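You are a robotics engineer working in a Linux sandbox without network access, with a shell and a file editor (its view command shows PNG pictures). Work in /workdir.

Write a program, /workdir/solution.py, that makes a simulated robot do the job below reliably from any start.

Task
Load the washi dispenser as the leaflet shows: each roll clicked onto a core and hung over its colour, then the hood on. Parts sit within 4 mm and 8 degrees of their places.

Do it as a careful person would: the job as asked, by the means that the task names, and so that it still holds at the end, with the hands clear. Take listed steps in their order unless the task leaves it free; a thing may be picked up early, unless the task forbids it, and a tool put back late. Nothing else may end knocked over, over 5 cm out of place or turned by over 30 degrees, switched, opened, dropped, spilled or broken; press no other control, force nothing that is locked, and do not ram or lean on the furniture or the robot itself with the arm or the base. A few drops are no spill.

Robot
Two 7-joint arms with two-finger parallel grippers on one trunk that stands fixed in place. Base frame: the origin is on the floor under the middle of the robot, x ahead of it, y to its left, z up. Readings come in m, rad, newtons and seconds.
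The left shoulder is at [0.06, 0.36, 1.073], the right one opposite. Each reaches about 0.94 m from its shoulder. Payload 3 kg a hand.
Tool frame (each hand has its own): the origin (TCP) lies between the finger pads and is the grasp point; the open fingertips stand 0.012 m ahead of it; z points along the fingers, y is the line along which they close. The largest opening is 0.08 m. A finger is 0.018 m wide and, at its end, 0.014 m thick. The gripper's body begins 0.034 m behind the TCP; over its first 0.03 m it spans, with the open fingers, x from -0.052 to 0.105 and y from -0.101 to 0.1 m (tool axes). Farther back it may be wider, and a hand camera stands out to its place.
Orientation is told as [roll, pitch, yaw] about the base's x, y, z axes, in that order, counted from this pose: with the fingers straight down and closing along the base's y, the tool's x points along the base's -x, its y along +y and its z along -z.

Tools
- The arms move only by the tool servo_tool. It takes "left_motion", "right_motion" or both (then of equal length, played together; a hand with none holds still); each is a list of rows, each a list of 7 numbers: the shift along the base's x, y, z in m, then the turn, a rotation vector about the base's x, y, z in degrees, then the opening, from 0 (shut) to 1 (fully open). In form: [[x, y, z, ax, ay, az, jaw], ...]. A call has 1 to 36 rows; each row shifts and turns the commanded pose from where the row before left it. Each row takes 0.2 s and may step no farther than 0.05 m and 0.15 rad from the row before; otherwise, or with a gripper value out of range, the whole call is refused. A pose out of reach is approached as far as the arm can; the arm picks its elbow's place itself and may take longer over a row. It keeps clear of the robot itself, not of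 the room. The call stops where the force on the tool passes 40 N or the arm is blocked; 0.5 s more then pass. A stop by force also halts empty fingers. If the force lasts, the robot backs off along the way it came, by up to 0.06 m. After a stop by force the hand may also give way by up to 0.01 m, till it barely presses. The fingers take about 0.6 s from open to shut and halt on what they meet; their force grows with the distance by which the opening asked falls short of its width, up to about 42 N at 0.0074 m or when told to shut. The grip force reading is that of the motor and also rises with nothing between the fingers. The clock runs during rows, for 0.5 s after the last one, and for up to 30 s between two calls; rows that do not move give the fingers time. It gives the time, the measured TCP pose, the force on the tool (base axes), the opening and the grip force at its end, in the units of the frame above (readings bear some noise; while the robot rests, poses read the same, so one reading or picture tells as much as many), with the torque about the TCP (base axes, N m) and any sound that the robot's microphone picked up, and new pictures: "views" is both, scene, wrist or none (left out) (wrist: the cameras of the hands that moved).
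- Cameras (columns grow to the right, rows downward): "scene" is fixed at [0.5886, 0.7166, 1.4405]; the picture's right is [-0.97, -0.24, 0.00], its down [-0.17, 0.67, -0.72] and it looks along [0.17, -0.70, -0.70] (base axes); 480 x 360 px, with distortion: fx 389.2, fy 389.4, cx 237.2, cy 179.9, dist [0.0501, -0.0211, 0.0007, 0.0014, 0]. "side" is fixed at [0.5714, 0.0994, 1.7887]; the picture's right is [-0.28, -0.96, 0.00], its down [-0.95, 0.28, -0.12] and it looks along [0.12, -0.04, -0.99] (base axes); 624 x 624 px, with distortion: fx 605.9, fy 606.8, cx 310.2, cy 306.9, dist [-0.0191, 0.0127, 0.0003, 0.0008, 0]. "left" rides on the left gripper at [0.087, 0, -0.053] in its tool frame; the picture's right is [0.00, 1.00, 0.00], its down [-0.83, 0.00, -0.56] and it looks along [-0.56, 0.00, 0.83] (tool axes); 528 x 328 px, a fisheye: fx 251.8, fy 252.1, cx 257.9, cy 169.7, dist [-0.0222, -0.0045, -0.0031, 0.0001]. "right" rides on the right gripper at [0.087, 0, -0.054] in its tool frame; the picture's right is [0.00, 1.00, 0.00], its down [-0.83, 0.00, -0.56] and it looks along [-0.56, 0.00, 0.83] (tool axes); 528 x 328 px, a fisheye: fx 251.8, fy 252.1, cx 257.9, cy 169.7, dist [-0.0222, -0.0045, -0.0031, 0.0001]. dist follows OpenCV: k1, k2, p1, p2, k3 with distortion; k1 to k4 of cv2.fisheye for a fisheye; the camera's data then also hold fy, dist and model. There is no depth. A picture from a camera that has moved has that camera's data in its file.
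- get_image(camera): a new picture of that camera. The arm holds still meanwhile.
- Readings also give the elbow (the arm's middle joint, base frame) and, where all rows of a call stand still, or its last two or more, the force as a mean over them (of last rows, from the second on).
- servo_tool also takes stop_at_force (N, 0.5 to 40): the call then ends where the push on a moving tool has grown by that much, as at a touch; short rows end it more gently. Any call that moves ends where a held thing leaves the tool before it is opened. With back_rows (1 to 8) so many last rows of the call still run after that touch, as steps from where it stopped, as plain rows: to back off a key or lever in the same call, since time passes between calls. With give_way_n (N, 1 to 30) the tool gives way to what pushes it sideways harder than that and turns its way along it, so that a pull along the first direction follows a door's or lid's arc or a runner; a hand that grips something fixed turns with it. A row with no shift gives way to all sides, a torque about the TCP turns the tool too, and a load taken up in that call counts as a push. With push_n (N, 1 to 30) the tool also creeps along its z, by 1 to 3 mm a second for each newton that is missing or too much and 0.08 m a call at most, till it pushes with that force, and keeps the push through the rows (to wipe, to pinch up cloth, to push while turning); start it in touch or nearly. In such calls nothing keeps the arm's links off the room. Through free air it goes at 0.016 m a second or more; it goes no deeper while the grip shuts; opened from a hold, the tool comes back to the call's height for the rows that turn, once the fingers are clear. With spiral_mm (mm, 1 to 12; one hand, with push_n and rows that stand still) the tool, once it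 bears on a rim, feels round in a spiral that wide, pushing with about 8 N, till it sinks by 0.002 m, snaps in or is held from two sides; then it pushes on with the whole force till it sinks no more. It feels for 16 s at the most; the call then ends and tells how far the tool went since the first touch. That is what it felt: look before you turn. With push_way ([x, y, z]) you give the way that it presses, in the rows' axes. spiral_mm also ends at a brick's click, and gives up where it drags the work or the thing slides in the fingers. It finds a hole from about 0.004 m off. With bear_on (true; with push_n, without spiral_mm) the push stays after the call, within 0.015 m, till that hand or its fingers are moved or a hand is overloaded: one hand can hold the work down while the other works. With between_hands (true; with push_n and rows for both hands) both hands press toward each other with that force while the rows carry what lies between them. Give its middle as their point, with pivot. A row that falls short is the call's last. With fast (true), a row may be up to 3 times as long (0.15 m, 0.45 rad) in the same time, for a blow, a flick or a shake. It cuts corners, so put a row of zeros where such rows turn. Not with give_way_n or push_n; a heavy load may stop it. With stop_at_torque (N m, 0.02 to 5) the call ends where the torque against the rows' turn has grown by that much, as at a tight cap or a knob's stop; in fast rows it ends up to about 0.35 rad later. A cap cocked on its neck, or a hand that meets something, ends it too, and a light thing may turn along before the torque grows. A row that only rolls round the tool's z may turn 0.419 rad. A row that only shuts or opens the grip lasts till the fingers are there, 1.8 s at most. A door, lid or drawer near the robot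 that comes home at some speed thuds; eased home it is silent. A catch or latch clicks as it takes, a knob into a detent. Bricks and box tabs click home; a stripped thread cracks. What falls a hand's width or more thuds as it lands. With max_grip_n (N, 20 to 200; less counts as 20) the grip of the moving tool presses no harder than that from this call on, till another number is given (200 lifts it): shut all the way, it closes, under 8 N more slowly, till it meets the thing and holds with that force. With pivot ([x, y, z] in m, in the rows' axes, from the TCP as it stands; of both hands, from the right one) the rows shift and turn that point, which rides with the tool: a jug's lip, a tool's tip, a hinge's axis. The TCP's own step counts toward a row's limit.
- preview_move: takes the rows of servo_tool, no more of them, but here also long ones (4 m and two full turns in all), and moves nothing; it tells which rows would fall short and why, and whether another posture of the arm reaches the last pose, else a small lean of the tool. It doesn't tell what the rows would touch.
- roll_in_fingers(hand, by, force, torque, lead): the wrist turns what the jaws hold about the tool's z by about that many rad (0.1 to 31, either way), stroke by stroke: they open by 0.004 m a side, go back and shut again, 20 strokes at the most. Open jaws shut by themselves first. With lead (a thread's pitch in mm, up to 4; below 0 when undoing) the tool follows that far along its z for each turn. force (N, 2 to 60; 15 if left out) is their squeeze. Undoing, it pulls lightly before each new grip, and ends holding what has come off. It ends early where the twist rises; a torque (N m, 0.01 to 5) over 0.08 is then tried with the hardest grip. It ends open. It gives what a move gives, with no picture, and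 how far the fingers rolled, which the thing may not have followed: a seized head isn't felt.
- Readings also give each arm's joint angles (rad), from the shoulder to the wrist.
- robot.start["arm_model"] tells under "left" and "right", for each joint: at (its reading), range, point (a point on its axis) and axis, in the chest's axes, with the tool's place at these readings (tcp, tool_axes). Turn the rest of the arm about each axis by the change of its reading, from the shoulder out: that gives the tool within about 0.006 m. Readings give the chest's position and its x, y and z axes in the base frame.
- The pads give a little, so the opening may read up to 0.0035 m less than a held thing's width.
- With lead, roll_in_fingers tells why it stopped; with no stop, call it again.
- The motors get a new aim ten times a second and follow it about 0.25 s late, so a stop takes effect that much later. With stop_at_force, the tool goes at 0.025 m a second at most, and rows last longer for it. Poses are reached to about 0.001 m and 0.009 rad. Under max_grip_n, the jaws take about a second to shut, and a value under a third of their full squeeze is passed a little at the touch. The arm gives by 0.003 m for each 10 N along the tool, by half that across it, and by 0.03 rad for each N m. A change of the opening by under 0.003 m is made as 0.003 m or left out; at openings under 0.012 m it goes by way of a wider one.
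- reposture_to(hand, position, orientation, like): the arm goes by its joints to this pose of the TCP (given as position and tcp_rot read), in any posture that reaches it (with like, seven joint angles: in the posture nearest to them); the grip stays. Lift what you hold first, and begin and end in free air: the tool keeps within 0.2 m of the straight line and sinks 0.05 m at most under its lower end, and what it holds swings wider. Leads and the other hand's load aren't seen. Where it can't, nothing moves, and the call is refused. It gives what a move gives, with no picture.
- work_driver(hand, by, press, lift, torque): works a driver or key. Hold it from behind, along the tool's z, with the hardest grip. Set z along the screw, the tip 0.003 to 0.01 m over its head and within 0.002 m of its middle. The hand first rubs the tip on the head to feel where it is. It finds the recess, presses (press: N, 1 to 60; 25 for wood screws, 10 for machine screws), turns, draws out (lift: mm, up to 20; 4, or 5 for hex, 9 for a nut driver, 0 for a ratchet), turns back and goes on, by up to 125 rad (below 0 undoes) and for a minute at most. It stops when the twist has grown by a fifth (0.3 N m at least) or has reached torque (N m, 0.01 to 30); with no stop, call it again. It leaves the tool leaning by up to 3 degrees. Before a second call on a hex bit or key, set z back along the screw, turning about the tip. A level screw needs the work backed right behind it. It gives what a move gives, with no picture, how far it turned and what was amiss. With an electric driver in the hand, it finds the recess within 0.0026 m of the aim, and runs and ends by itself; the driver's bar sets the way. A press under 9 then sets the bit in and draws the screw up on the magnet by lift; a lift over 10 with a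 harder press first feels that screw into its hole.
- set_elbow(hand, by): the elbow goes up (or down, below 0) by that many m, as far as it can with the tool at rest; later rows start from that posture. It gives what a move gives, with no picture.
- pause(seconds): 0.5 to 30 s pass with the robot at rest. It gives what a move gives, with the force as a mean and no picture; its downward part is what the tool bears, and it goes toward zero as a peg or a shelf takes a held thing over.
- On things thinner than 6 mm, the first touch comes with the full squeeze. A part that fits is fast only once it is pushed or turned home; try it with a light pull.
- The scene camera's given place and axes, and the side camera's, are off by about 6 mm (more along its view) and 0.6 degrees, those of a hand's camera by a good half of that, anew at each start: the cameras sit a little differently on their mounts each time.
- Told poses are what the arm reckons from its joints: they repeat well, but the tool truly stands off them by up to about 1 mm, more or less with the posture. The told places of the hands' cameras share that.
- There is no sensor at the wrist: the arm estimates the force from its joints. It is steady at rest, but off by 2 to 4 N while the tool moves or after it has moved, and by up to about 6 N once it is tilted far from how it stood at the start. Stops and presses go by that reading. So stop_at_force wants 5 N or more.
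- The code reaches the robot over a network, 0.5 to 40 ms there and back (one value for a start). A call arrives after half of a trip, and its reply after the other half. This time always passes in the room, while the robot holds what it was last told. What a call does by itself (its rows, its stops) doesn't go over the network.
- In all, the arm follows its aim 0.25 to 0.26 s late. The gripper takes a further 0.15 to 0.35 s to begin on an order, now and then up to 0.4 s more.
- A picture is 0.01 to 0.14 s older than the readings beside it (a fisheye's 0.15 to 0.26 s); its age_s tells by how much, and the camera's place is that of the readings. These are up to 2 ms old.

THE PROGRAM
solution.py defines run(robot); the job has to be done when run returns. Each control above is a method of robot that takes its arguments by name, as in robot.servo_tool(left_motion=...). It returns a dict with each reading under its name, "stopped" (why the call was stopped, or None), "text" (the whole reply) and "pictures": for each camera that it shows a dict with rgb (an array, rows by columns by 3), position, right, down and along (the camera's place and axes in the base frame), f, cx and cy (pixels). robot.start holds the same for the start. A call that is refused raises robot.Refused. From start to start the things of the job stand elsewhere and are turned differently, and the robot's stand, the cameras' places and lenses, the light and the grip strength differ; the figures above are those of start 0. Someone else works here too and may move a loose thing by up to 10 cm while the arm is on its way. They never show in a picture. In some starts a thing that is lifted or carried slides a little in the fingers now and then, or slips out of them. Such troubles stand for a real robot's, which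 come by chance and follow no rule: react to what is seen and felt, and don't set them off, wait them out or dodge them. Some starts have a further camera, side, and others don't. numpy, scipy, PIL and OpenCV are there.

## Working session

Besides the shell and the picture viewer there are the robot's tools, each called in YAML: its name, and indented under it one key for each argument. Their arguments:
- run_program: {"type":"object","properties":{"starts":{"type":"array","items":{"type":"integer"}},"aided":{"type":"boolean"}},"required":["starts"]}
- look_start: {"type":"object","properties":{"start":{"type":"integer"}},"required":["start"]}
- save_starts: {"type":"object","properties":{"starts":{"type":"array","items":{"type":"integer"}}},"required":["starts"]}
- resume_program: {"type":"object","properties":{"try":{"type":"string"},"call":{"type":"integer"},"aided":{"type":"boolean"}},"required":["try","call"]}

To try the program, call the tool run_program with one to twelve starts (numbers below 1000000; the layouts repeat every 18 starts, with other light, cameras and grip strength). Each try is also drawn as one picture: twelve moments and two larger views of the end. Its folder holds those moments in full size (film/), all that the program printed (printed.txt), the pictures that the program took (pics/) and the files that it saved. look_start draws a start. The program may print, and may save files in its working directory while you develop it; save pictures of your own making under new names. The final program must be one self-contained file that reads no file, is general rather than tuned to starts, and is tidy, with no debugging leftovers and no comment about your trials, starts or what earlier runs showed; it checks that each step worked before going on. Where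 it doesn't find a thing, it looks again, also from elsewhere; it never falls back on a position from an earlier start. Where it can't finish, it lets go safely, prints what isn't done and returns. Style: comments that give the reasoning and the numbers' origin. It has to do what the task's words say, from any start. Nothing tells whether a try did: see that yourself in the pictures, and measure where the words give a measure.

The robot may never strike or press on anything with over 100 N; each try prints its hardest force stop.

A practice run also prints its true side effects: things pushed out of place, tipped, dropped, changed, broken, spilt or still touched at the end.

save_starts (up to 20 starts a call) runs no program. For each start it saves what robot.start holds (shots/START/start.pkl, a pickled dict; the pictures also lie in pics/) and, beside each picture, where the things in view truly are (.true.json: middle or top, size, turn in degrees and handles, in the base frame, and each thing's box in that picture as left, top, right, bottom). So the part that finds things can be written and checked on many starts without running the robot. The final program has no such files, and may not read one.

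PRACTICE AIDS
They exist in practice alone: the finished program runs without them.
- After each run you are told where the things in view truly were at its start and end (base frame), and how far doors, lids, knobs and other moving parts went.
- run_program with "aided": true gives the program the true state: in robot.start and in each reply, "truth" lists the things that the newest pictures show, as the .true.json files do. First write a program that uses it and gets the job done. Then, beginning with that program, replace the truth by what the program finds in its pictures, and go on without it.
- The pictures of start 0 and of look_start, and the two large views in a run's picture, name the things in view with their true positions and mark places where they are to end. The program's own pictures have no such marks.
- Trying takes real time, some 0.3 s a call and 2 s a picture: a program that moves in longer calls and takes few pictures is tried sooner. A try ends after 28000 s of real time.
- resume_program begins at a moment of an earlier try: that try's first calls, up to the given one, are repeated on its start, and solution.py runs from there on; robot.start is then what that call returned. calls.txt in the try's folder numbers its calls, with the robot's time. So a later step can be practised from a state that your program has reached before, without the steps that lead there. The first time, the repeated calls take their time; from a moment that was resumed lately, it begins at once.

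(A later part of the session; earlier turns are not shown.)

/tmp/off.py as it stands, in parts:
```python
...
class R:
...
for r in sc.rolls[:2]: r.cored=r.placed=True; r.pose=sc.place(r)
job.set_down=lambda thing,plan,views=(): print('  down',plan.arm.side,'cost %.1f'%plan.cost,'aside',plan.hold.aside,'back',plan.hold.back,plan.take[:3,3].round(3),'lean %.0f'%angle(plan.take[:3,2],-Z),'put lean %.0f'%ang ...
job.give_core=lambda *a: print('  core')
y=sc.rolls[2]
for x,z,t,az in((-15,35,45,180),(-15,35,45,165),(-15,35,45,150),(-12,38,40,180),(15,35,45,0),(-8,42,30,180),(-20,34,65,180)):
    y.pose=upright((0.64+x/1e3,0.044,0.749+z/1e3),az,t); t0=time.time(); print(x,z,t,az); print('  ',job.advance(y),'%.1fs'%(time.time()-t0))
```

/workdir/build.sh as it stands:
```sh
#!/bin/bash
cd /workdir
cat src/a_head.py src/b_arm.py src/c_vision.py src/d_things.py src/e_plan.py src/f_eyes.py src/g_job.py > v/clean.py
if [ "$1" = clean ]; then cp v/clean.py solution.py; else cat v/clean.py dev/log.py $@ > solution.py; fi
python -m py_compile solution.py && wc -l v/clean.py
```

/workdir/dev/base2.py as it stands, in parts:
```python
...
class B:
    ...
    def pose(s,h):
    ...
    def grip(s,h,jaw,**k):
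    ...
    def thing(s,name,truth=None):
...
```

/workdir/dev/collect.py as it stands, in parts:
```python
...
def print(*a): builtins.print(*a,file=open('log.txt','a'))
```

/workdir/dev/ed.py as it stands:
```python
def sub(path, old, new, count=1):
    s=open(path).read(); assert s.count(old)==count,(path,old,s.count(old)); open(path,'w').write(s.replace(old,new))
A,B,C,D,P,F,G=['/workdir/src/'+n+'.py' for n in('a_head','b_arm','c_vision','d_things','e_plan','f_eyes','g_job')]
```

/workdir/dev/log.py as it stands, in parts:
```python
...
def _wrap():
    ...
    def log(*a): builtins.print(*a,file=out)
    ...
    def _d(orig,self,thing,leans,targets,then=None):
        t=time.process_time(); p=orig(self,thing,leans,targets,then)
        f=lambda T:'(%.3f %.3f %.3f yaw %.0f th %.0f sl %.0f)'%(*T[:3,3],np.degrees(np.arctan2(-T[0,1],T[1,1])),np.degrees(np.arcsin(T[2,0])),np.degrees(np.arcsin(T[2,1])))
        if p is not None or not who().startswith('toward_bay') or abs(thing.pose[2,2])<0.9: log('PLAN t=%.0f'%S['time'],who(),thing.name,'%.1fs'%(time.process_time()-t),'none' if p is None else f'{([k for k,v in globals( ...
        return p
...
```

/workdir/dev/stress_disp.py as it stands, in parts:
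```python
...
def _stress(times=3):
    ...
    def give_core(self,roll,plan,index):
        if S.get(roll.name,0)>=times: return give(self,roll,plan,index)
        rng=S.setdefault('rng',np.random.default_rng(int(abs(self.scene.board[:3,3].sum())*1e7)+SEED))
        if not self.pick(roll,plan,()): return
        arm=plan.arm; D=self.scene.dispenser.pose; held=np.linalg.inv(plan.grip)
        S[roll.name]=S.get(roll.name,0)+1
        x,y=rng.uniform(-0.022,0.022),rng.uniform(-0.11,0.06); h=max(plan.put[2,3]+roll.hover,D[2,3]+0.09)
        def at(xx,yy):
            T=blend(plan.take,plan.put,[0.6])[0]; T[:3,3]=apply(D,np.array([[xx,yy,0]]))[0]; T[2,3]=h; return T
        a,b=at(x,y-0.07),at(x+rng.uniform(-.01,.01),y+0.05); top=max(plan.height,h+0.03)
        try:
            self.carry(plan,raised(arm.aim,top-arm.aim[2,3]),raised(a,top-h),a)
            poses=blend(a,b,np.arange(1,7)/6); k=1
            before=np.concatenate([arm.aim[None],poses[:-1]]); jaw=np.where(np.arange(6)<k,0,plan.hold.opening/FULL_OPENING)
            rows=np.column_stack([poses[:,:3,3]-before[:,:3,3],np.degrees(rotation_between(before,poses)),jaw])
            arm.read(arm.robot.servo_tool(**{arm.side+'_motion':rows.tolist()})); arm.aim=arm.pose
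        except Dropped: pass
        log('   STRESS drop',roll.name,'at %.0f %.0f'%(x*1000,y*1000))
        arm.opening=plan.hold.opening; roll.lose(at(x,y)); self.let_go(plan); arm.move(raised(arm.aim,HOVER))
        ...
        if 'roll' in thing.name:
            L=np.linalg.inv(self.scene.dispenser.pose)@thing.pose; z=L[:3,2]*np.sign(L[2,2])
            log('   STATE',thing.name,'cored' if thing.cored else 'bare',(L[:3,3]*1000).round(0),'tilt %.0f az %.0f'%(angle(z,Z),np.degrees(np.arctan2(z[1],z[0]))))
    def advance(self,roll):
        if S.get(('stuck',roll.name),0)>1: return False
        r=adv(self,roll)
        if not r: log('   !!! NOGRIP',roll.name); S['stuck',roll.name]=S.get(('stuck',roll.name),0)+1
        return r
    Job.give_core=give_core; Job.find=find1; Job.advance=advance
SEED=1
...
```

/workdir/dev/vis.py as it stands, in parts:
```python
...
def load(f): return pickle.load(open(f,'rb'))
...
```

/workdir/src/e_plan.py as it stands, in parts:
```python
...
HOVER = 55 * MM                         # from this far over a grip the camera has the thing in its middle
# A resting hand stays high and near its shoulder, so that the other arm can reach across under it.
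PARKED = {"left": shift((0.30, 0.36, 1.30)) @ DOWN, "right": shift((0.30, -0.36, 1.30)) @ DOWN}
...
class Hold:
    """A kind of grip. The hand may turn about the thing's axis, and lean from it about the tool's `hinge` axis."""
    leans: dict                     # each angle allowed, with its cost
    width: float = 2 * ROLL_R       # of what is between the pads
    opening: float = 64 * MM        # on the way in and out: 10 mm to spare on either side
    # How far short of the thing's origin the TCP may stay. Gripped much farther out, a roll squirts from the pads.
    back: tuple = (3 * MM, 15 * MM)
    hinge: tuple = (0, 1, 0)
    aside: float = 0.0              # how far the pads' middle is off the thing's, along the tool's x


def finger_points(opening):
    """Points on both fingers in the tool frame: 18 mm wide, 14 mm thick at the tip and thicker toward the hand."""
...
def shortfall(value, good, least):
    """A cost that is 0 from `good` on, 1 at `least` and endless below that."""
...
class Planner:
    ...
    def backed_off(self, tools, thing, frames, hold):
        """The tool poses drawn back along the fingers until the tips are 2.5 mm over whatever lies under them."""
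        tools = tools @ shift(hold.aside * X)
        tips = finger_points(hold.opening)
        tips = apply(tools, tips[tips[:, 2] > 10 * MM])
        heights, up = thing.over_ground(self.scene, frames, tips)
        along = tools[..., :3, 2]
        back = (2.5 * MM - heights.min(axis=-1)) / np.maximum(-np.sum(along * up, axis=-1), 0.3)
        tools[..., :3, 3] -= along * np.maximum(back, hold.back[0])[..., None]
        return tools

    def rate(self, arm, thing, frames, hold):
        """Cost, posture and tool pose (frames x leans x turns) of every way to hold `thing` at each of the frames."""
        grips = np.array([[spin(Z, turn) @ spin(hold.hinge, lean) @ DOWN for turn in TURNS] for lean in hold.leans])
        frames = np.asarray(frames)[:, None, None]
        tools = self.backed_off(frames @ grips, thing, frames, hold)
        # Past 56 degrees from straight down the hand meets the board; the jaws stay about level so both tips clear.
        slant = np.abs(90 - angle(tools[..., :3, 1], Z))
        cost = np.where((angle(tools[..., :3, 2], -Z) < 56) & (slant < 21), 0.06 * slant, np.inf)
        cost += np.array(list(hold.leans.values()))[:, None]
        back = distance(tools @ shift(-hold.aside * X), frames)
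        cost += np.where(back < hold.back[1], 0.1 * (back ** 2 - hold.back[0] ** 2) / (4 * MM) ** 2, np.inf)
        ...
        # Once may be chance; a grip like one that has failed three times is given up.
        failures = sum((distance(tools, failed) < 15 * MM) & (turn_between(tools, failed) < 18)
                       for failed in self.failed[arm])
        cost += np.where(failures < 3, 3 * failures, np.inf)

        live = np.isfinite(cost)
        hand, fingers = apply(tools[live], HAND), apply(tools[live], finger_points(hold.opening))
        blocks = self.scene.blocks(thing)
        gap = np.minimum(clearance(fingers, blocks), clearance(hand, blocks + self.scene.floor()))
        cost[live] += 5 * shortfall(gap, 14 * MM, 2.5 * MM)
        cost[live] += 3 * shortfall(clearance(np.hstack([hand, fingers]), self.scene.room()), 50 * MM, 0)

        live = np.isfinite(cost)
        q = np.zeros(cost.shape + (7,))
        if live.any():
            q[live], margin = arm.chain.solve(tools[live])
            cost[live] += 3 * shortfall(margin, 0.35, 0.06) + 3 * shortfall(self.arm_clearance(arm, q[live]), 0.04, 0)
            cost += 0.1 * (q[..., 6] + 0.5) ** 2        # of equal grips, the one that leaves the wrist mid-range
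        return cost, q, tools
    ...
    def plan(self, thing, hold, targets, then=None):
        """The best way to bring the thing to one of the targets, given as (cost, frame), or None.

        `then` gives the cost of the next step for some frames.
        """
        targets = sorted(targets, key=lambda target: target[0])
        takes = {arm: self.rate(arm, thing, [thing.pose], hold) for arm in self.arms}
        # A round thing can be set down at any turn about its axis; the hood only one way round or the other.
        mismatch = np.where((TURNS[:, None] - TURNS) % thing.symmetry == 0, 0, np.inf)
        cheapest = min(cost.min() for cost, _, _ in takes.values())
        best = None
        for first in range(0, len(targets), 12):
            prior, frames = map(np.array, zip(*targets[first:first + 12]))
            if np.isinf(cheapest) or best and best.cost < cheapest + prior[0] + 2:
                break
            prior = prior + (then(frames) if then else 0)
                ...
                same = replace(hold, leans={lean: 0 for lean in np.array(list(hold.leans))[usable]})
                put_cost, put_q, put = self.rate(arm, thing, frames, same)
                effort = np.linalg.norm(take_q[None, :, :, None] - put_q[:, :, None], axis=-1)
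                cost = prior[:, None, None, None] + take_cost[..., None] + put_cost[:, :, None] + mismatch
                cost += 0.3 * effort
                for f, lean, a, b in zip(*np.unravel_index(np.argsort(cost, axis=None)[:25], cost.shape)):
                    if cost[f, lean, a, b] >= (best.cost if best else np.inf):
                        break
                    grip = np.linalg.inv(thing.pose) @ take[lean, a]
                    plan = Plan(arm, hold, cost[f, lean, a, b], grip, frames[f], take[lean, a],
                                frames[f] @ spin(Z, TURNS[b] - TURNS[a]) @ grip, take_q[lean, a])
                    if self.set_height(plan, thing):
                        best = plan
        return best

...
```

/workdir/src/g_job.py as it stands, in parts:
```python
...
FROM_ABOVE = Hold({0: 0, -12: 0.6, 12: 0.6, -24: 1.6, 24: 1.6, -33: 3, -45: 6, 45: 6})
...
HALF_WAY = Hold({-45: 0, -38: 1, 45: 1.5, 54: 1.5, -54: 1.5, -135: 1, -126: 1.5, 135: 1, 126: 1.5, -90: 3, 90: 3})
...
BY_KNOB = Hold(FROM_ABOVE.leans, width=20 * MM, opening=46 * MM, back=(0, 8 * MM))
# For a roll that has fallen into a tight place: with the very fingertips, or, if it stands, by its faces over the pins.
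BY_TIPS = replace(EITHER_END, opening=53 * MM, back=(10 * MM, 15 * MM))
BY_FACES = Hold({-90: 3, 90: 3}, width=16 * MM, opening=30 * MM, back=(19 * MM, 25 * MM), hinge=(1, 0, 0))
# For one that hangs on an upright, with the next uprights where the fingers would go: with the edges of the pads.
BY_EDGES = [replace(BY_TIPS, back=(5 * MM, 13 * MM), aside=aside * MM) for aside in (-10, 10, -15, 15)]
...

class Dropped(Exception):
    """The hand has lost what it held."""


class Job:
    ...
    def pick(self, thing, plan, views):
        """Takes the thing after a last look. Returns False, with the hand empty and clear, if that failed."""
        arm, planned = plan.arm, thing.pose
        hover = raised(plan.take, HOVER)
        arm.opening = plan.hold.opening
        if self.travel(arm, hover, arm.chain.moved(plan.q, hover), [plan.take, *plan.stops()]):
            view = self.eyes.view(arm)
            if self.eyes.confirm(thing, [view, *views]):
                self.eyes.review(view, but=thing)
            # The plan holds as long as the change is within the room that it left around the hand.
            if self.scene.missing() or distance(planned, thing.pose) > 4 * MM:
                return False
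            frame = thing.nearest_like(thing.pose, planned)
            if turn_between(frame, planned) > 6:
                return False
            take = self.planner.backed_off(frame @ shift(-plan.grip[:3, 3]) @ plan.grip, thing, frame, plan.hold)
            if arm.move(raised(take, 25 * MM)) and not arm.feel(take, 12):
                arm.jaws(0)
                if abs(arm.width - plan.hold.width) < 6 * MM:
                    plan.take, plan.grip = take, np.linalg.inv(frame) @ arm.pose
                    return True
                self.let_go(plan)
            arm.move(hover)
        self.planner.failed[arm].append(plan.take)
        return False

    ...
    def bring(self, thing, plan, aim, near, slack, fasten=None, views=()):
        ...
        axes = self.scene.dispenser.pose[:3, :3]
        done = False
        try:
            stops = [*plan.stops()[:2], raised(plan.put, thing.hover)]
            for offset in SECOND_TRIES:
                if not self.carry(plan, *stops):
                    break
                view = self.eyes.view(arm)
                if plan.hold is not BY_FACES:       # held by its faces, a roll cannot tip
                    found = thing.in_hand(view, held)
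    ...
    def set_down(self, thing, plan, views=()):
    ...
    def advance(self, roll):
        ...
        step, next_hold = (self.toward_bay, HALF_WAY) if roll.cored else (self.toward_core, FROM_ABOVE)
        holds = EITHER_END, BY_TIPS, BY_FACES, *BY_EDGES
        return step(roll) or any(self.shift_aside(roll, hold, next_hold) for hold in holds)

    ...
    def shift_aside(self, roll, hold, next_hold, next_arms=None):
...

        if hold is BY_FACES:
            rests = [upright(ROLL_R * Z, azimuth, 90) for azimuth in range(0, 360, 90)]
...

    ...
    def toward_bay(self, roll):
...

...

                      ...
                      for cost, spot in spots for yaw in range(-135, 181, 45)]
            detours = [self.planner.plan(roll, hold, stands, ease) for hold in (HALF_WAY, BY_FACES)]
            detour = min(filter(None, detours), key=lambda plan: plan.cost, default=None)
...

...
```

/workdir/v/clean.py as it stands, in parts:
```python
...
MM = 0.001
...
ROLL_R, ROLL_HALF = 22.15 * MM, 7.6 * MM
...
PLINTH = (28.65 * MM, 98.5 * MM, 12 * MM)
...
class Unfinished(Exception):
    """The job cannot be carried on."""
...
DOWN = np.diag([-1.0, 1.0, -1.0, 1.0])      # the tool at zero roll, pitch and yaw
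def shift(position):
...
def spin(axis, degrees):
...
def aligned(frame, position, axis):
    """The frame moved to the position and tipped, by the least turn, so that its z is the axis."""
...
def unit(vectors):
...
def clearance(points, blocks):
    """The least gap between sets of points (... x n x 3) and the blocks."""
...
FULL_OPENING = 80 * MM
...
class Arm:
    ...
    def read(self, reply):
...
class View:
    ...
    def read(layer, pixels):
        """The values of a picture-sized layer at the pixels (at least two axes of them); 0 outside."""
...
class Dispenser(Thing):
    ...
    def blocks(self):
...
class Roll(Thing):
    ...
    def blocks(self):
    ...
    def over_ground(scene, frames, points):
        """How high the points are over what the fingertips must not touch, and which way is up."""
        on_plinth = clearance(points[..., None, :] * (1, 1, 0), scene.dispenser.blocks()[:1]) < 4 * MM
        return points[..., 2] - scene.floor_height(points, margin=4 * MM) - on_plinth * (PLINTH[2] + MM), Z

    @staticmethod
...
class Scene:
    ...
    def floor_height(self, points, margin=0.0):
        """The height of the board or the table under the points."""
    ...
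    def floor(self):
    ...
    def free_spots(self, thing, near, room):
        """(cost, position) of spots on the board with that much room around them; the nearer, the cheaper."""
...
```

```bash
cd /workdir && python3 - <<'E'
import sys; sys.path.insert(0,'dev')
from ed import *
sub(P,'''    """A kind of grip. The hand may turn about the thing's axis, and lean from it about the tool's `hinge` axis."""
''','''    """A kind of grip. The hand may turn about the thing's axis, and lean from it."""
''')
sub(P,'''    hinge: tuple = (0, 1, 0)
    aside: float = 0.0              # how far the pads' middle is off the thing's, along the tool's x
''','''    spare: float = LEAST_GAP        # under the fingertips
    faces: bool = False             # the pads meet a roll's faces instead of its tread
    aside: float = 0.0              # how far the pads' middle is off the thing's, along the tool's x

    def frame(self, pose):
        """Where the thing is once the jaws have shut: on its faces, they tip a leaning roll up about its foot."""
        if not self.faces or abs(pose[2, 2]) > 0.75:
            return pose
        axis = pose[:3, 2] * np.copysign(1, pose[2, 2])
        level = unit(axis * (1, 1, 0))
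        foot = pose[:3, 3] - ROLL_HALF * axis - ROLL_R * unit(Z - axis[2] * axis)
        return aligned(pose, foot + ROLL_HALF * level + ROLL_R * Z, unit(pose[:3, 2] * (1, 1, 0)))
''')
sub(P,'''# A resting hand stays''','''LEAST_GAP = 2.5 * MM                    # around the fingers: the tool is 1 mm off at most, a measured place 1.5 mm
# A resting hand stays''')
sub(P,'''        """The tool poses drawn back along the fingers until the tips are 2.5 mm over whatever lies under them."""
        tools = tools @ shift(hold.aside * X)
        tips = finger_points(hold.opening)
''','''        """The tool poses drawn back along the fingers until the tips, as they shut, clear whatever lies under them."""
        tools = tools @ shift(hold.aside * X)
        tips = np.vstack([finger_points(opening) for opening in (hold.opening, hold.width)])
''')
sub(P,'''(2.5 * MM - heights.min''','''(hold.spare - heights.min''')
sub(P,'''        grips = np.array([[spin(Z, turn) @ spin(hold.hinge, lean) @ DOWN''','''        hinge = X if hold.faces else Y
        grips = np.array([[spin(Z, turn) @ spin(hinge, lean) @ DOWN''')
sub(P,'''        gap = np.minimum(clearance(fingers, blocks), clearance(hand, blocks + self.scene.floor()))
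        cost[live] += 5 * shortfall(gap, 14 * MM, 2.5 * MM)
''','''        gap = np.minimum(clearance(fingers + (LEAST_GAP - hold.spare) * Z, blocks),
                         clearance(hand, blocks + self.scene.floor()))
        cost[live] += 5 * shortfall(gap, 14 * MM, LEAST_GAP)
''')
sub(P,'''        takes = {arm: self.rate(arm, thing, [thing.pose], hold) for arm in self.arms}
''','''        start = hold.frame(thing.pose)
        takes = {arm: self.rate(arm, thing, [start], hold) for arm in self.arms}
''')
sub(P,'''np.linalg.inv(thing.pose) @ take[lean, a]''','''np.linalg.inv(start) @ take[lean, a]''')
sub(D,'''        on_plinth = clearance(points[..., None, :] * (1, 1, 0), scene.dispenser.blocks()[:1]) < 4 * MM
        return points[..., 2] - scene.floor_height(points, margin=4 * MM) - on_plinth * (PLINTH[2] + MM), Z
''','''        ground = scene.floor_height(points, margin=4 * MM)
        for step in scene.dispenser.blocks():
            ground = np.where(clearance(points[..., None, :] * (1, 1, 0), [step]) < 4 * MM, step[-1] + MM, ground)
        return points[..., 2] - ground, Z
''')
sub(G,'''# For a roll that has fallen into a tight place: with the very fingertips, or, if it stands, by its faces over the pins.
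''','''# For a roll that has fallen into a tight place: with the very fingertips.
''')
sub(G,'''BY_FACES = Hold({-90: 3, 90: 3}, width=16 * MM, opening=30 * MM, back=(19 * MM, 25 * MM), hinge=(1, 0, 0))
''','')
sub(G,'''class Dropped(Exception):''','''def by_faces(roll):
    """The grip on the top of a roll that stands or leans: above its pins, and with 5 mm of pad on it at least.

    One that hangs on an upright shows just that much over it. The jaws open to pass its top before and after it tips.
    """
    opening = min(30 * MM + 4 * ROLL_R * abs(roll.pose[2, 2]), FULL_OPENING)
    return Hold({-90: 3, 90: 3}, width=16 * MM, opening=opening, back=(19 * MM, 29 * MM), spare=0, faces=True)


class Dropped(Exception):''')
sub(G,'''            take = self.planner.backed_off(frame''','''            frame = plan.hold.frame(frame)
            take = self.planner.backed_off(frame''')
sub(G,'''                if plan.hold is not BY_FACES:       # held''','''                if not plan.hold.faces:     # held''')
sub(G,'''BY_TIPS, BY_FACES, *BY_EDGES''','''BY_TIPS, by_faces(roll), *BY_EDGES''')
sub(G,'''        if hold is BY_FACES:''','''        if hold.faces:''')
sub(G,'''(HALF_WAY, BY_FACES)]''','''(HALF_WAY, by_faces(roll))]''')
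sub('dev/log.py','''["aside%.0f"%(leans.aside*1000)]''','''["FACES" if leans.faces else "aside%.0f"%(leans.aside*1000)]''')
s=open('/tmp/off.py').read()
s=s.replace("((-15,35,45,180),(-15,35,45,165),(-15,35,45,150),(-12,38,40,180),(15,35,45,0),(-8,42,30,180),(-20,34,65,180))","((-15,35,56,180),(12,33,59,-21),(-23,32,89,-164),(19,36,83,62),(14,35,64,24),(19,36,80,-51),(10,34,57,2),(16,35,74,-15),(53,21,90,39))").replace("'aside',plan.hold.aside,'back',plan.hold.back","'aside',plan.hold.aside,'faces',plan.hold.faces,'open %.0f'%(plan.hold.opening*1e3)")
open('/tmp/off.py','w').write(s)
s=open('dev/stress_disp.py').read()
s=s.replace("if S.get(roll.name,0)>=times: return give(self,roll,plan,index)","""hung=int(abs(self.scene.board[:3,3].sum())*1e4)%3
        if self.scene.rolls.index(roll)<hung: return give(self,roll,plan,index)
        S['n']=S.get('n',0)+1
        if S['n']>times: raise Unfinished('stress over')""")
s=s.replace("times=3","times=12").replace("x,y=rng.uniform(-0.022,0.022),rng.uniform(-0.11,0.06)","x,y=rng.uniform(0.002,0.016)*rng.choice([-1,1]),rng.uniform(-0.065,0.085-0.031*hung)")
s=s.replace("""        if S.get(('stuck',roll.name),0)>1: return False
""","""        hung=int(abs(self.scene.board[:3,3].sum())*1e4)%3; i=self.scene.rolls.index(roll)
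        if i>=hung and i!=hung+(S.get('n',0)-S.get('down',0))//2%(6-hung): return False
""").replace("; S['stuck',roll.name]=S.get(('stuck',roll.name),0)+1","")
s=s.replace("        S['n']=S.get('n',0)+1\n","        if S.get('cur')==roll.name and S.get('k',0)>=2: S['k']=0; S['i']=S.get('i',0)+1; return\n        S['n']=S.get('n',0)+1; S['k']=S.get('k',0)+1; S['cur']=roll.name\n").replace("(S.get('n',0)-S.get('down',0))//2%(6-hung)","S.get('i',0)%(6-hung)")
s=s.replace("S['i']=S.get('i',0)+1; return","S['i']=S.get('i',0)+1; return np.linalg.norm(((np.linalg.inv(self.scene.dispenser.pose)@roll.pose)[:2,3])/(0.06,0.125))<1.2 and self.shift_aside(roll,FROM_ABOVE,FROM_ABOVE,force=True)")
s=s.replace("    Job.give_core=give_core;","""    sa=Job.shift_aside
    def shift_aside(self,roll,*a,force=False):
        if not force: return sa(self,roll,*a)
        plan=self.planner.plan(roll,FROM_ABOVE,[(c,shift(p+ROLL_HALF*Z)) for c,p in self.scene.free_spots(roll,self.scene.dispenser.pose[:3,3]-0.25*Y,0.045)])
        if plan: self.set_down(roll,plan)
    Job.shift_aside=shift_aside
    Job.give_core=give_core;""")
open('dev/stress_disp.py','w').write(s)
E
./build.sh dev/stress_disp.py; export OMP_NUM_THREADS=1 OPENBLAS_NUM_THREADS=1; python3 /tmp/off.py; grep -n "BY_FACES" src/*.py; grep -n -B3 -A3 "40 N\|leant" runs/041_start1/log.txt | cut -c1-220 | head -30; grep -n "confirm dispenser" runs/041_start1/log.txt | cut -c1-170
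```

```text
1732 v/clean.py
-15 35 56 180
  down left cost 22.1 aside 0.0 faces True open 80 [0.611 0.044 0.809] lean 0 put lean 0
   True 15.3s
12 33 59 -21
  down right cost 23.5 aside 0.0 faces True open 76 [0.664 0.04  0.809] lean 0 put lean 20
   True 14.7s
-23 32 89 -164
  down left cost 22.9 aside 0.0 faces True open 32 [0.617 0.044 0.809] lean 0 put lean 10
   True 15.0s
19 36 83 62
  down left cost 22.8 aside 0.0 faces True open 41 [0.66  0.046 0.809] lean 0 put lean 10
   True 15.5s
14 35 64 24
  down left cost 23.0 aside 0.0 faces True open 69 [0.664 0.048 0.809] lean 0 put lean 10
   True 15.8s
19 36 80 -51
  down right cost 22.6 aside 0.0 faces True open 45 [0.661 0.041 0.809] lean 0 put lean 20
   True 15.9s
10 34 57 2
  down left cost 23.2 aside 0.0 faces True open 78 [0.663 0.044 0.809] lean 0 put lean 0
   True 14.8s
16 35 74 -15
  down right cost 23.1 aside 0.0 faces True open 54 [0.662 0.042 0.809] lean 0 put lean 20
   True 15.2s
53 21 90 39
  down left cost 17.2 aside 0.0 faces True open 30 [0.697 0.039 0.788] lean 20 put lean 40
   True 15.9s
389-      play left 1 aim [ 0.5752 -0.071   0.7859] err [ 0.4 -0.1 -0.5] F [1.4, -0.3, 0.5] w 0.0407  
390-  view 92 set_down<shift_aside left [ 0.569 -0.154  0.807]
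391-    in_hand blue roll ag 0.87 slid [ 0.3 -0.1 -0.2] turned 0.4 err [0.7 1.  0.5] tilt 179
392:      play left 1 6 aim [ 0.5689 -0.1549  0.7549] err [-0.7  0.5  8.4] F [2.3, -0.1, 1.9] w 0.0407 ['stopped in row 1 (left hand): the force on the tool passed its limit at 40 N (the readings'] 
393-    lower 4.4 !!!
394-PLAN t=892 toward_core<advance<advance blue roll 0.3s FROM_ABOVE left cost 0.3 (0.568 -0.155 0.764 yaw -70 th 0 sl -0) -> (0.630 0.191 0.793 yaw -40 th 0 sl 0) h 0.841
395-  view 93 pick left [ 0.568 -0.155  0.82 ]
170:    confirm dispenser True ag 0.99 sight 0.50 (0.5894 0.0242 0.7487 t0) moved 1.7 mm 0.0 deg err [ 0.4  0.2 -0.3] tilt 0 dyaw 0.1
174:    confirm dispenser True ag 0.99 sight 0.43 (0.5895 0.0237 0.7486 t0) moved 0.6 mm 0.0 deg err [ 0.5 -0.3 -0.4] tilt 0 dyaw 0.1
312:    confirm dispenser True ag 0.94 sight 0.43 (0.5893 0.0242 0.7490 t0) moved 0.7 mm 0.0 deg err [0.3 0.2 0. ] tilt 0 dyaw 0.1
316:    confirm dispenser True ag 0.99 sight 0.51 (0.5893 0.0237 0.7488 t0) moved 0.6 mm 0.0 deg err [ 0.3 -0.3 -0.2] tilt 0 dyaw 0.1
```

```bash
cd /workdir && sed -n 378,400p runs/041_start1/log.txt | cut -c1-330; python3 - <<'E'
import pickle,glob
last=None
for f in sorted(glob.glob('/workdir/runs/041_start1/v*.pkl')):
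    d=pickle.load(open(f,'rb'))
    for t in d['truth'] or []:
        if t['name']=='loading board' or t['name']=='washi dispenser':
            k=(t['name'],tuple(t['centre']))
            if t['name']=='washi dispenser' and k!=last: print(f[-8:],d['tag'],k); last=k
E
```

```text
   STRESS drop blue roll at 3 -43
  view 88 look<find<find1 right [ 0.574 -0.02   0.922]
    search blue roll 1.1s (0.5756 -0.0707 0.7876 t64) ag 0.91 sight 1.00 ev 75 err [-1.4  0.3  3.6] tilt 119 !!! ([0.577, -0.071, 0.784], 119)
  view 89 look<look_around<find<find1 right [ 0.551 -0.055  0.901]
  view 90 look<look_around<find<find1 right [ 0.553 -0.088  0.901]
    search blue roll 1.2s (0.5766 -0.0710 0.7847 t60) ag 0.97 sight 0.97 ev 180 err [-0.4 -0.   0.7] tilt 119 ([0.577, -0.071, 0.784], 119)
   STATE blue roll bare [-13. -95.  36.] tilt 60 az -154
PLAN t=857 shift_aside<toward_core<advance<advance blue roll 2.0s FROM_ABOVE left cost 6.6 (0.575 -0.072 0.787 yaw -153 th 47 sl 2) -> (0.569 -0.155 0.759 yaw -70 th -12 sl -0) h 0.832
  view 91 pick left [ 0.574 -0.072  0.841]
    confirm blue roll True ag 0.87 sight 0.97 (0.5772 -0.0700 0.7839 t61) moved 1.5 mm 1.1 deg err [ 0.2  1.  -0.1] tilt 119
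      play left 1 12 aim [ 0.5752 -0.071   0.7859] err [ 0.7  0.4 -0.6] F [1.7, -0.1, 0.8] w 0.0639  
      play left 1 aim [ 0.5752 -0.071   0.7859] err [ 0.4 -0.1 -0.5] F [1.4, -0.3, 0.5] w 0.0407  
  view 92 set_down<shift_aside left [ 0.569 -0.154  0.807]
    in_hand blue roll ag 0.87 slid [ 0.3 -0.1 -0.2] turned 0.4 err [0.7 1.  0.5] tilt 179
      play left 1 6 aim [ 0.5689 -0.1549  0.7549] err [-0.7  0.5  8.4] F [2.3, -0.1, 1.9] w 0.0407 ['stopped in row 1 (left hand): the force on the tool passed its limit at 40 N (the readings'] 
    lower 4.4 !!!
PLAN t=892 toward_core<advance<advance blue roll 0.3s FROM_ABOVE left cost 0.3 (0.568 -0.155 0.764 yaw -70 th 0 sl -0) -> (0.630 0.191 0.793 yaw -40 th 0 sl 0) h 0.841
  view 93 pick left [ 0.568 -0.155  0.82 ]
    confirm blue roll True ag 1.00 sight 1.00 (0.5678 -0.1539 0.7567 t0) moved 4.2 mm 0.6 deg err [0.8 1.1 0.7] tilt 180
    !! pick failed blue roll
PLAN t=898 toward_core<advance<advance blue roll 0.3s FROM_ABOVE left cost 0.5 (0.568 -0.154 0.763 yaw -80 th -0 sl -0) -> (0.630 0.191 0.796 yaw -50 th 0 sl -0) h 0.844
  view 94 pick left [ 0.568 -0.154  0.818]
    confirm blue roll True ag 1.00 sight 1.00 (0.5676 -0.1539 0.7566 t0) moved 0.2 mm 0.1 deg err [0.6 1.1 0.6] tilt 180
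v001.pkl survey ('washi dispenser', (0.59, 0.025, 0.772))
v041.pkl pick ('washi dispenser', (0.589, 0.024, 0.772))
v092.pkl set_down<shift_aside ('washi dispenser', (0.59, 0.024, 0.772))
v096.pkl pick ('washi dispenser', (0.587, 0.024, 0.772))
v121.pkl look<look_around<clear_hood_away ('washi dispenser', (0.585, 0.023, 0.772))
```

```bash
cd /workdir && sed -n 400,425p runs/041_start1/log.txt | cut -c1-250;  python3 - <<'E'
import pickle,glob
last=None
for f in sorted(glob.glob('/workdir/runs/041_start1/v*.pkl'))[88:]:
    d=pickle.load(open(f,'rb'))
    c=[t['centre'][:2] for t in d['truth'] or [] if t['name']=='tape core' and t['centre'][1]>.3]; b=[(t['centre'][:2],t['yaw']) for t in d['truth'] or [] if t['name'] in('washi dispenser','loading board')]
    k=str((c,b))
    if (c or b) and k!=last: print(f[-8:],d['tag'][:30],k); last=k
E
```

```text
    confirm blue roll True ag 1.00 sight 1.00 (0.5676 -0.1539 0.7566 t0) moved 0.2 mm 0.1 deg err [0.6 1.1 0.6] tilt 180
      play left 1 12 aim [ 0.5676 -0.1539  0.7635] err [-0.  -0.1 -0.2] F [2.5, 0.4, 0.3] w 0.0637  
      play left 1 aim [ 0.5676 -0.1539  0.7635] err [-0.1 -0.2 -0.2] F [2.2, 1.3, 0.7] w 0.0412  
  view 95 give_core<give_core left [0.63  0.19  0.844]
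    in_hand blue roll ag 0.98 slid [ 0.3 -0.8 -0.2] turned 0.0 err [0.2 0.5 0.4] tilt 180
    core [-0.7 -0.5 -0.1] ag 0.98 sight 0.80
      play left 1 6 aim [0.6291 0.1908 0.7925] err [ 0.5 -0.  13.5] F [1.3, 2.1, -0.3] w 0.0426 ['stopped in row 1 (left hand): the force on the tool changed by as much as was asked; the c'] 
    lower 9.5 !!!
      play left 2 25 [0, 0, -1] 4 aim [0.6296 0.1908 0.806 ] err [-3.9 -0.7 -9.1] F [2.4, 1.4, 0.6] w 0.0432 ['the left tool went since the first touch: [-0.0042, -0.0005, -0.0011]', 'heard: snap', 'stopped in row 2 (left hand): it sank and bears aga
PLAN t=926 shift_aside<advance<advance blue roll 7.0s EITHER_END left cost 4.9 (0.626 0.189 0.793 yaw -40 th -1 sl 0) -> (0.489 0.124 0.766 yaw -60 th -0 sl 0) h 0.818
PLAN t=926 shift_aside<advance<advance blue roll 7.4s BY_TIPS left cost 5.0 (0.626 0.190 0.800 yaw -10 th -1 sl -0) -> (0.489 0.124 0.773 yaw -30 th -0 sl 0) h 0.825
PLAN t=926 shift_aside<advance<advance blue roll 0.0s none
PLAN t=926 shift_aside<advance<advance blue roll 6.7s aside-10 left cost 5.0 (0.636 0.189 0.795 yaw -0 th -1 sl -0) -> (0.497 0.119 0.768 yaw -30 th 0 sl 0) h 0.820
PLAN t=926 shift_aside<advance<advance blue roll 7.0s aside10 left cost 5.0 (0.616 0.191 0.795 yaw -10 th -1 sl -0) -> (0.480 0.129 0.768 yaw -30 th -0 sl 0) h 0.820
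PLAN t=926 shift_aside<advance<advance blue roll 6.7s aside-15 left cost 5.0 (0.641 0.187 0.795 yaw -10 th -1 sl -0) -> (0.502 0.117 0.768 yaw -30 th -0 sl 0) h 0.820
PLAN t=926 shift_aside<advance<advance blue roll 6.5s aside15 left cost 4.9 (0.611 0.192 0.795 yaw -10 th -1 sl -0) -> (0.476 0.132 0.768 yaw -30 th -0 sl 0) h 0.820
   !!! NOGRIP blue roll
PLAN t=926 shift_aside<toward_core<advance<advance purple roll 1.6s FROM_ABOVE left cost 8.6 (0.439 -0.217 0.768 yaw 172 th 26 sl -3) -> (0.504 -0.156 0.768 yaw -170 th 24 sl 0) h 0.836
  view 96 pick left [ 0.438 -0.216  0.823]
    confirm purple roll True ag 0.93 sight 0.36 (0.4437 -0.2158 0.7566 t3) moved 1.4 mm 6.7 deg err [0.7 1.2 0.6] tilt 0
    !! pick failed purple roll
PLAN t=963 shift_aside<advance<advance blue roll 7.4s EITHER_END left cost 4.9 (0.626 0.189 0.793 yaw -40 th -1 sl 0) -> (0.489 0.124 0.766 yaw -60 th -0 sl 0) h 0.818
PLAN t=963 shift_aside<advance<advance blue roll 7.6s BY_TIPS left cost 5.0 (0.626 0.190 0.800 yaw -10 th -1 sl -0) -> (0.489 0.124 0.773 yaw -30 th -0 sl 0) h 0.825
PLAN t=963 shift_aside<advance<advance blue roll 0.0s none
PLAN t=963 shift_aside<advance<advance blue roll 7.3s aside-10 left cost 5.0 (0.636 0.189 0.795 yaw -0 th -1 sl -0) -> (0.497 0.119 0.768 yaw -30 th 0 sl 0) h 0.820
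PLAN t=963 shift_aside<advance<advance blue roll 7.0s aside10 left cost 5.0 (0.616 0.191 0.795 yaw -10 th -1 sl -0) -> (0.480 0.129 0.768 yaw -30 th -0 sl 0) h 0.820
v089.pkl look<look_around<find<find1 ([[0.539, 0.345], [0.629, 0.346]], [([0.589, 0.024], -90.0), ([0.589, 0.024], -90.0)])
v092.pkl set_down<shift_aside ([[0.539, 0.345], [0.629, 0.346]], [([0.59, 0.024], -90.0), ([0.589, 0.024], -90.0)])
v096.pkl pick ([[0.536, 0.345], [0.626, 0.346]], [([0.587, 0.024], -90.0), ([0.587, 0.024], -90.0)])
v121.pkl look<look_around<clear_hood_aw ([[0.532, 0.344], [0.622, 0.345]], [([0.585, 0.023], -89.0), ([0.585, 0.023], -89.0)])
```

run_program:
  starts: [0,1,2,3,4,5]
  aided: true

```text
start 0: the program ran to its end; ended at 1511 s after 635 calls; force stops 2, the hardest at 40 N; side effects: none; picture: runs/042_start0/film.png
truly, at the start (base frame, m): tape core middle [0.69, 0.24, 0.79], turned 90.0 degrees; tape core middle [0.69, 0.318, 0.79], turned 90.0 degrees; tape core middle [0.69, 0.396, 0.79], turned 90.0 degrees; tape core middle [0.78, 0.24, 0.79], turned 90.0 degrees; tape core middle [0.78, 0.318, 0.79], turned 90.0 degrees; tape core middle [0.78, 0.396, 0.79], turned 90.0 degrees; dust hood middle [0.878, 0.101, 0.788], turned 58.0 degrees; red washi roll middle [0.855, -0.088, 0.756], turned 124.0 degrees; orange washi roll middle [0.674, -0.352, 0.747], turned -109.0 degrees; yellow washi roll middle [0.776, -0.146, 0.756], turned -117.0 degrees; green washi roll middle [0.78, -0.246, 0.756], turned 90.0 degrees; blue washi roll middle [0.598, -0.209, 0.756], turned -77.0 degrees; purple washi roll middle [0.64, -0.013, 0.756], turned 176.0 degrees; washi dispenser middle [0.74, 0.075, 0.772], turned -90.0 degrees; loading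 board middle [0.74, 0.075, 0.76], turned -90.0 degrees
truly, at the end (base frame, m): tape core middle [0.718, 0.133, 0.786], turned -8.0 degrees; tape core middle [0.69, 0.318, 0.79], turned 90.0 degrees; tape core middle [0.69, 0.396, 0.79], turned 90.0 degrees; tape core middle [0.78, 0.24, 0.79], turned 90.0 degrees; tape core middle [0.78, 0.318, 0.79], turned 90.0 degrees; tape core middle [0.78, 0.396, 0.79], turned 90.0 degrees; dust hood middle [0.878, 0.101, 0.788], turned 58.0 degrees; red washi roll middle [0.718, 0.133, 0.786], turned -8.0 degrees; orange washi roll middle [0.692, 0.027, 0.783], turned 26.0 degrees; yellow washi roll middle [0.756, 0.097, 0.764], turned -107.0 degrees; green washi roll middle [0.78, -0.246, 0.756], turned 90.0 degrees; blue washi roll middle [0.598, -0.209, 0.756], turned -77.0 degrees; purple washi roll middle [0.635, -0.013, 0.756], turned 176.0 degrees
Not finished: no grip gets at the orange roll. Not in place: orange roll, yellow roll, green roll, blue roll, purple roll, hood.

start 1: the program ran to its end; ended at 892 s after 392 calls; force stops 0; side effects: none; picture: runs/042_start1/film.png
truly, at the start (base frame, m): tape core middle [0.54, 0.19, 0.79], turned 90.0 degrees; tape core middle [0.54, 0.268, 0.79], turned 90.0 degrees; tape core middle [0.54, 0.346, 0.79], turned 90.0 degrees; tape core middle [0.63, 0.19, 0.79], turned 90.0 degrees; tape core middle [0.63, 0.268, 0.79], turned 90.0 degrees; tape core middle [0.63, 0.346, 0.79], turned 90.0 degrees; dust hood middle [0.772, 0.067, 0.786], turned 75.0 degrees; red washi roll middle [0.681, -0.231, 0.756], turned -135.0 degrees; orange washi roll middle [0.512, -0.235, 0.756], turned 10.0 degrees; yellow washi roll middle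 [0.475, -0.405, 0.747], turned 27.0 degrees; green washi roll middle [0.63, -0.296, 0.756], turned 90.0 degrees; blue washi roll middle [0.445, -0.067, 0.756], turned -129.0 degrees; purple washi roll middle [0.444, -0.215, 0.756], turned -25.0 degrees; washi dispenser middle [0.59, 0.025, 0.772], turned -90.0 degrees; loading board middle [0.59, 0.025, 0.76], turned -90.0 degrees
truly, at the end (base frame, m): tape core middle [0.594, 0.098, 0.786], turned 3.0 degrees; tape core middle [0.539, 0.266, 0.79], turned 90.0 degrees; tape core middle [0.539, 0.344, 0.79], turned 90.0 degrees; tape core middle [0.629, 0.189, 0.79], turned 90.0 degrees; tape core middle [0.629, 0.267, 0.79], turned 90.0 degrees; tape core middle [0.629, 0.345, 0.79], turned 90.0 degrees; dust hood middle [0.772, 0.066, 0.786], turned 75.0 degrees; red washi roll middle [0.594, 0.098, 0.786], turned -177.0 degrees; orange washi roll middle [0.529, -0.07, 0.756], turned 172.0 degrees; yellow washi roll middle [0.668, -0.175, 0.771], turned 0.0 degrees; green washi roll middle [0.629, -0.296, 0.756], turned 63.0 degrees; blue washi roll middle [0.489, 0.025, 0.771], turned 90.0 degrees; purple washi roll middle [0.529, -0.276, 0.756], turned 85.0 degrees
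Not finished: stress over. Not in place: orange roll, yellow roll, green roll, blue roll, purple roll, hood.

start 2: the program ran to its end; ended at 798 s after 409 calls; force stops 1, the hardest at 40 N; side effects: none; picture: runs/042_start2/film.png
truly, at the start (base frame, m): tape core middle [0.59, 0.24, 0.79], turned 90.0 degrees; tape core middle [0.59, 0.318, 0.79], turned 90.0 degrees; tape core middle [0.59, 0.396, 0.79], turned 90.0 degrees; tape core middle [0.68, 0.24, 0.79], turned 90.0 degrees; tape core middle [0.68, 0.318, 0.79], turned 90.0 degrees; tape core middle [0.68, 0.396, 0.79], turned 90.0 degrees; dust hood middle [0.818, -0.132, 0.786], turned 84.0 degrees; red washi roll middle [0.77, 0.096, 0.756], turned 63.0 degrees; orange washi roll middle [0.549, -0.235, 0.756], turned 71.0 degrees; yellow washi roll middle [0.659, -0.177, 0.756], turned 22.0 degrees; green washi roll middle [0.68, -0.246, 0.756], turned 90.0 degrees; blue washi roll middle [0.56, 0.098, 0.756], turned -29.0 degrees; purple washi roll middle [0.602, -0.383, 0.747], turned 82.0 degrees; washi dispenser middle [0.64, 0.075, 0.772], turned -90.0 degrees; loading board middle [0.64, 0.075, 0.76], turned -90.0 degrees
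truly, at the end (base frame, m): tape core middle [0.639, 0.152, 0.786], turned 0.0 degrees; tape core middle [0.59, 0.318, 0.79], turned 90.0 degrees; tape core middle [0.59, 0.396, 0.79], turned 90.0 degrees; tape core middle [0.639, 0.121, 0.786], turned -1.0 degrees; tape core middle [0.68, 0.318, 0.79], turned 90.0 degrees; tape core middle [0.68, 0.396, 0.79], turned 90.0 degrees; dust hood middle [0.818, -0.132, 0.786], turned 84.0 degrees; red washi roll middle [0.639, 0.152, 0.786], turned 0.0 degrees; orange washi roll middle [0.639, 0.121, 0.786], turned 180.0 degrees; yellow washi roll middle [0.639, -0.166, 0.756], turned 49.0 degrees; green washi roll middle [0.579, -0.105, 0.756], turned -160.0 degrees; blue washi roll middle [0.559, -0.205, 0.756], turned 152.0 degrees; purple washi roll middle [0.68, -0.246, 0.756], turned 58.0 degrees
Not finished: stress over. Not in place: yellow roll, green roll, blue roll, purple roll, hood.

start 3: the program ran to its end; ended at 696 s after 292 calls; force stops 0; side effects: none; picture: runs/042_start3/film.png
truly, at the start (base frame, m): tape core middle [0.54, 0.14, 0.79], turned 90.0 degrees; tape core middle [0.54, 0.218, 0.79], turned 90.0 degrees; tape core middle [0.54, 0.296, 0.79], turned 90.0 degrees; tape core middle [0.63, 0.14, 0.79], turned 90.0 degrees; tape core middle [0.63, 0.218, 0.79], turned 90.0 degrees; tape core middle [0.63, 0.296, 0.79], turned 90.0 degrees; dust hood middle [0.464, 0.053, 0.788], turned -92.0 degrees; red washi roll middle [0.468, -0.204, 0.756], turned -81.0 degrees; orange washi roll middle [0.695, -0.168, 0.756], turned 65.0 degrees; yellow washi roll middle [0.52, -0.271, 0.756], turned -73.0 degrees; green washi roll middle [0.63, -0.346, 0.756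], turned 90.0 degrees; blue washi roll middle [0.696, -0.243, 0.756], turned -23.0 degrees; purple washi roll middle [0.61, -0.483, 0.747], turned 175.0 degrees; washi dispenser middle [0.59, -0.025, 0.772], turned -90.0 degrees; loading board middle [0.59, -0.025, 0.76], turned -90.0 degrees
truly, at the end (base frame, m): tape core middle [0.54, 0.14, 0.79], turned 90.0 degrees; tape core middle [0.54, 0.218, 0.79], turned 90.0 degrees; tape core middle [0.539, 0.296, 0.79], turned 90.0 degrees; tape core middle [0.59, 0.052, 0.786], turned 180.0 degrees; tape core middle [0.63, 0.218, 0.79], turned 90.0 degrees; tape core middle [0.629, 0.296, 0.79], turned 90.0 degrees; dust hood middle [0.464, 0.053, 0.788], turned -92.0 degrees; red washi roll middle [0.59, 0.052, 0.786], turned 0.0 degrees; orange washi roll middle [0.649, -0.325, 0.756], turned 32.0 degrees; yellow washi roll middle [0.61, -0.24, 0.771], turned -90.0 degrees; green washi roll middle [0.55, -0.305, 0.756], turned 93.0 degrees; blue washi roll middle [0.712, -0.12, 0.756], turned -21.0 degrees; purple washi roll middle [0.611, -0.482, 0.747], turned 180.0 degrees
Not finished: stress over. Not in place: orange roll, yellow roll, green roll, blue roll, purple roll, hood.

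start 4: the program ran to its end; ended at 968 s after 411 calls; force stops 0; side effects: none; picture: runs/042_start4/film.png
truly, at the start (base frame, m): tape core middle [0.69, 0.24, 0.79], turned 90.0 degrees; tape core middle [0.69, 0.318, 0.79], turned 90.0 degrees; tape core middle [0.69, 0.396, 0.79], turned 90.0 degrees; tape core middle [0.78, 0.24, 0.79], turned 90.0 degrees; tape core middle [0.78, 0.318, 0.79], turned 90.0 degrees; tape core middle [0.78, 0.396, 0.79], turned 90.0 degrees; dust hood middle [0.874, 0.074, 0.788], turned 99.0 degrees; red washi roll middle [0.672, -0.181, 0.756], turned -26.0 degrees; orange washi roll middle [0.626, -0.096, 0.756], turned 109.0 degrees; yellow washi roll middle [0.623, -0.354, 0.747], turned 58.0 degrees; green washi roll middle [0.78, -0.246, 0.756], turned 90.0 degrees; blue washi roll middle [0.828, -0.365, 0.747], turned 65.0 degrees; purple washi roll middle [0.882, -0.246, 0.756], turned -139.0 degrees; washi dispenser middle [0.74, 0.075, 0.772], turned -90.0 degrees; loading board middle [0.74, 0.075, 0.76], turned -90.0 degrees
truly, at the end (base frame, m): tape core middle [0.74, 0.152, 0.786], turned 0.0 degrees; tape core middle [0.69, 0.318, 0.79], turned 90.0 degrees; tape core middle [0.69, 0.396, 0.79], turned 90.0 degrees; tape core middle [0.78, 0.24, 0.79], turned 90.0 degrees; tape core middle [0.78, 0.318, 0.79], turned 90.0 degrees; tape core middle [0.78, 0.396, 0.79], turned 90.0 degrees; dust hood middle [0.874, 0.074, 0.788], turned 99.0 degrees; red washi roll middle [0.74, 0.152, 0.786], turned -180.0 degrees; orange washi roll middle [0.66, -0.175, 0.756], turned 107.0 degrees; yellow washi roll middle [0.738, -0.106, 0.756], turned -30.0 degrees; green washi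 roll middle [0.74, 0.042, 0.768], turned -90.0 degrees; blue washi roll middle [0.828, -0.365, 0.747], turned 65.0 degrees; purple washi roll middle [0.882, -0.246, 0.756], turned -139.0 degrees
Not finished: the green roll was not found. Not in place: orange roll, yellow roll, green roll, blue roll, purple roll, hood.

start 5: the program ran to its end; ended at 733 s after 289 calls; force stops 0; side effects: none; picture: runs/042_start5/film.png
truly, at the start (base frame, m): tape core middle [0.39, 0.14, 0.79], turned 90.0 degrees; tape core middle [0.39, 0.218, 0.79], turned 90.0 degrees; tape core middle [0.39, 0.296, 0.79], turned 90.0 degrees; tape core middle [0.48, 0.14, 0.79], turned 90.0 degrees; tape core middle [0.48, 0.218, 0.79], turned 90.0 degrees; tape core middle [0.48, 0.296, 0.79], turned 90.0 degrees; dust hood middle [0.55, -0.025, 0.788], turned -90.0 degrees; red washi roll middle [0.629, -0.137, 0.747], turned 22.0 degrees; orange washi roll middle [0.322, -0.006, 0.756], turned -174.0 degrees; yellow washi roll middle [0.351, -0.092, 0.756], turned 40.0 degrees; green washi roll middle [0.48, -0.346, 0.756], turned 90.0 degrees; blue washi roll middle [0.345, -0.165, 0.756], turned 0.0 degrees; purple washi roll middle [0.35, 0.074, 0.756], turned -53.0 degrees; washi dispenser middle [0.44, -0.025, 0.772], turned -90.0 degrees; loading board middle [0.44, -0.025, 0.76], turned -90.0 degrees; dispenser leaflet middle [0.822, -0.019, 0.873], turned -96.0 degrees
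truly, at the end (base frame, m): tape core middle [0.441, 0.021, 0.786], turned -179.0 degrees; tape core middle [0.39, 0.218, 0.79], turned 90.0 degrees; tape core middle [0.39, 0.296, 0.79], turned 90.0 degrees; tape core middle [0.441, 0.053, 0.786], turned -179.0 degrees; tape core middle [0.48, 0.218, 0.79], turned 90.0 degrees; tape core middle [0.48, 0.296, 0.79], turned 90.0 degrees; dust hood middle [0.55, -0.025, 0.788], turned -90.0 degrees; red washi roll middle [0.441, 0.053, 0.786], turned -179.0 degrees; orange washi roll middle [0.441, 0.021, 0.786], turned -179.0 degrees; yellow washi roll middle [0.337, -0.063, 0.771], turned 90.0 degrees; green washi roll middle [0.453, -0.057, 0.784], turned 101.0 degrees; blue washi roll middle [0.345, -0.165, 0.756], turned 0.0 degrees; purple washi roll middle [0.35, 0.074, 0.756], turned -53.0 degrees
Not finished: the green roll was not found. Not in place: yellow roll, green roll, blue roll, purple roll, hood.
```

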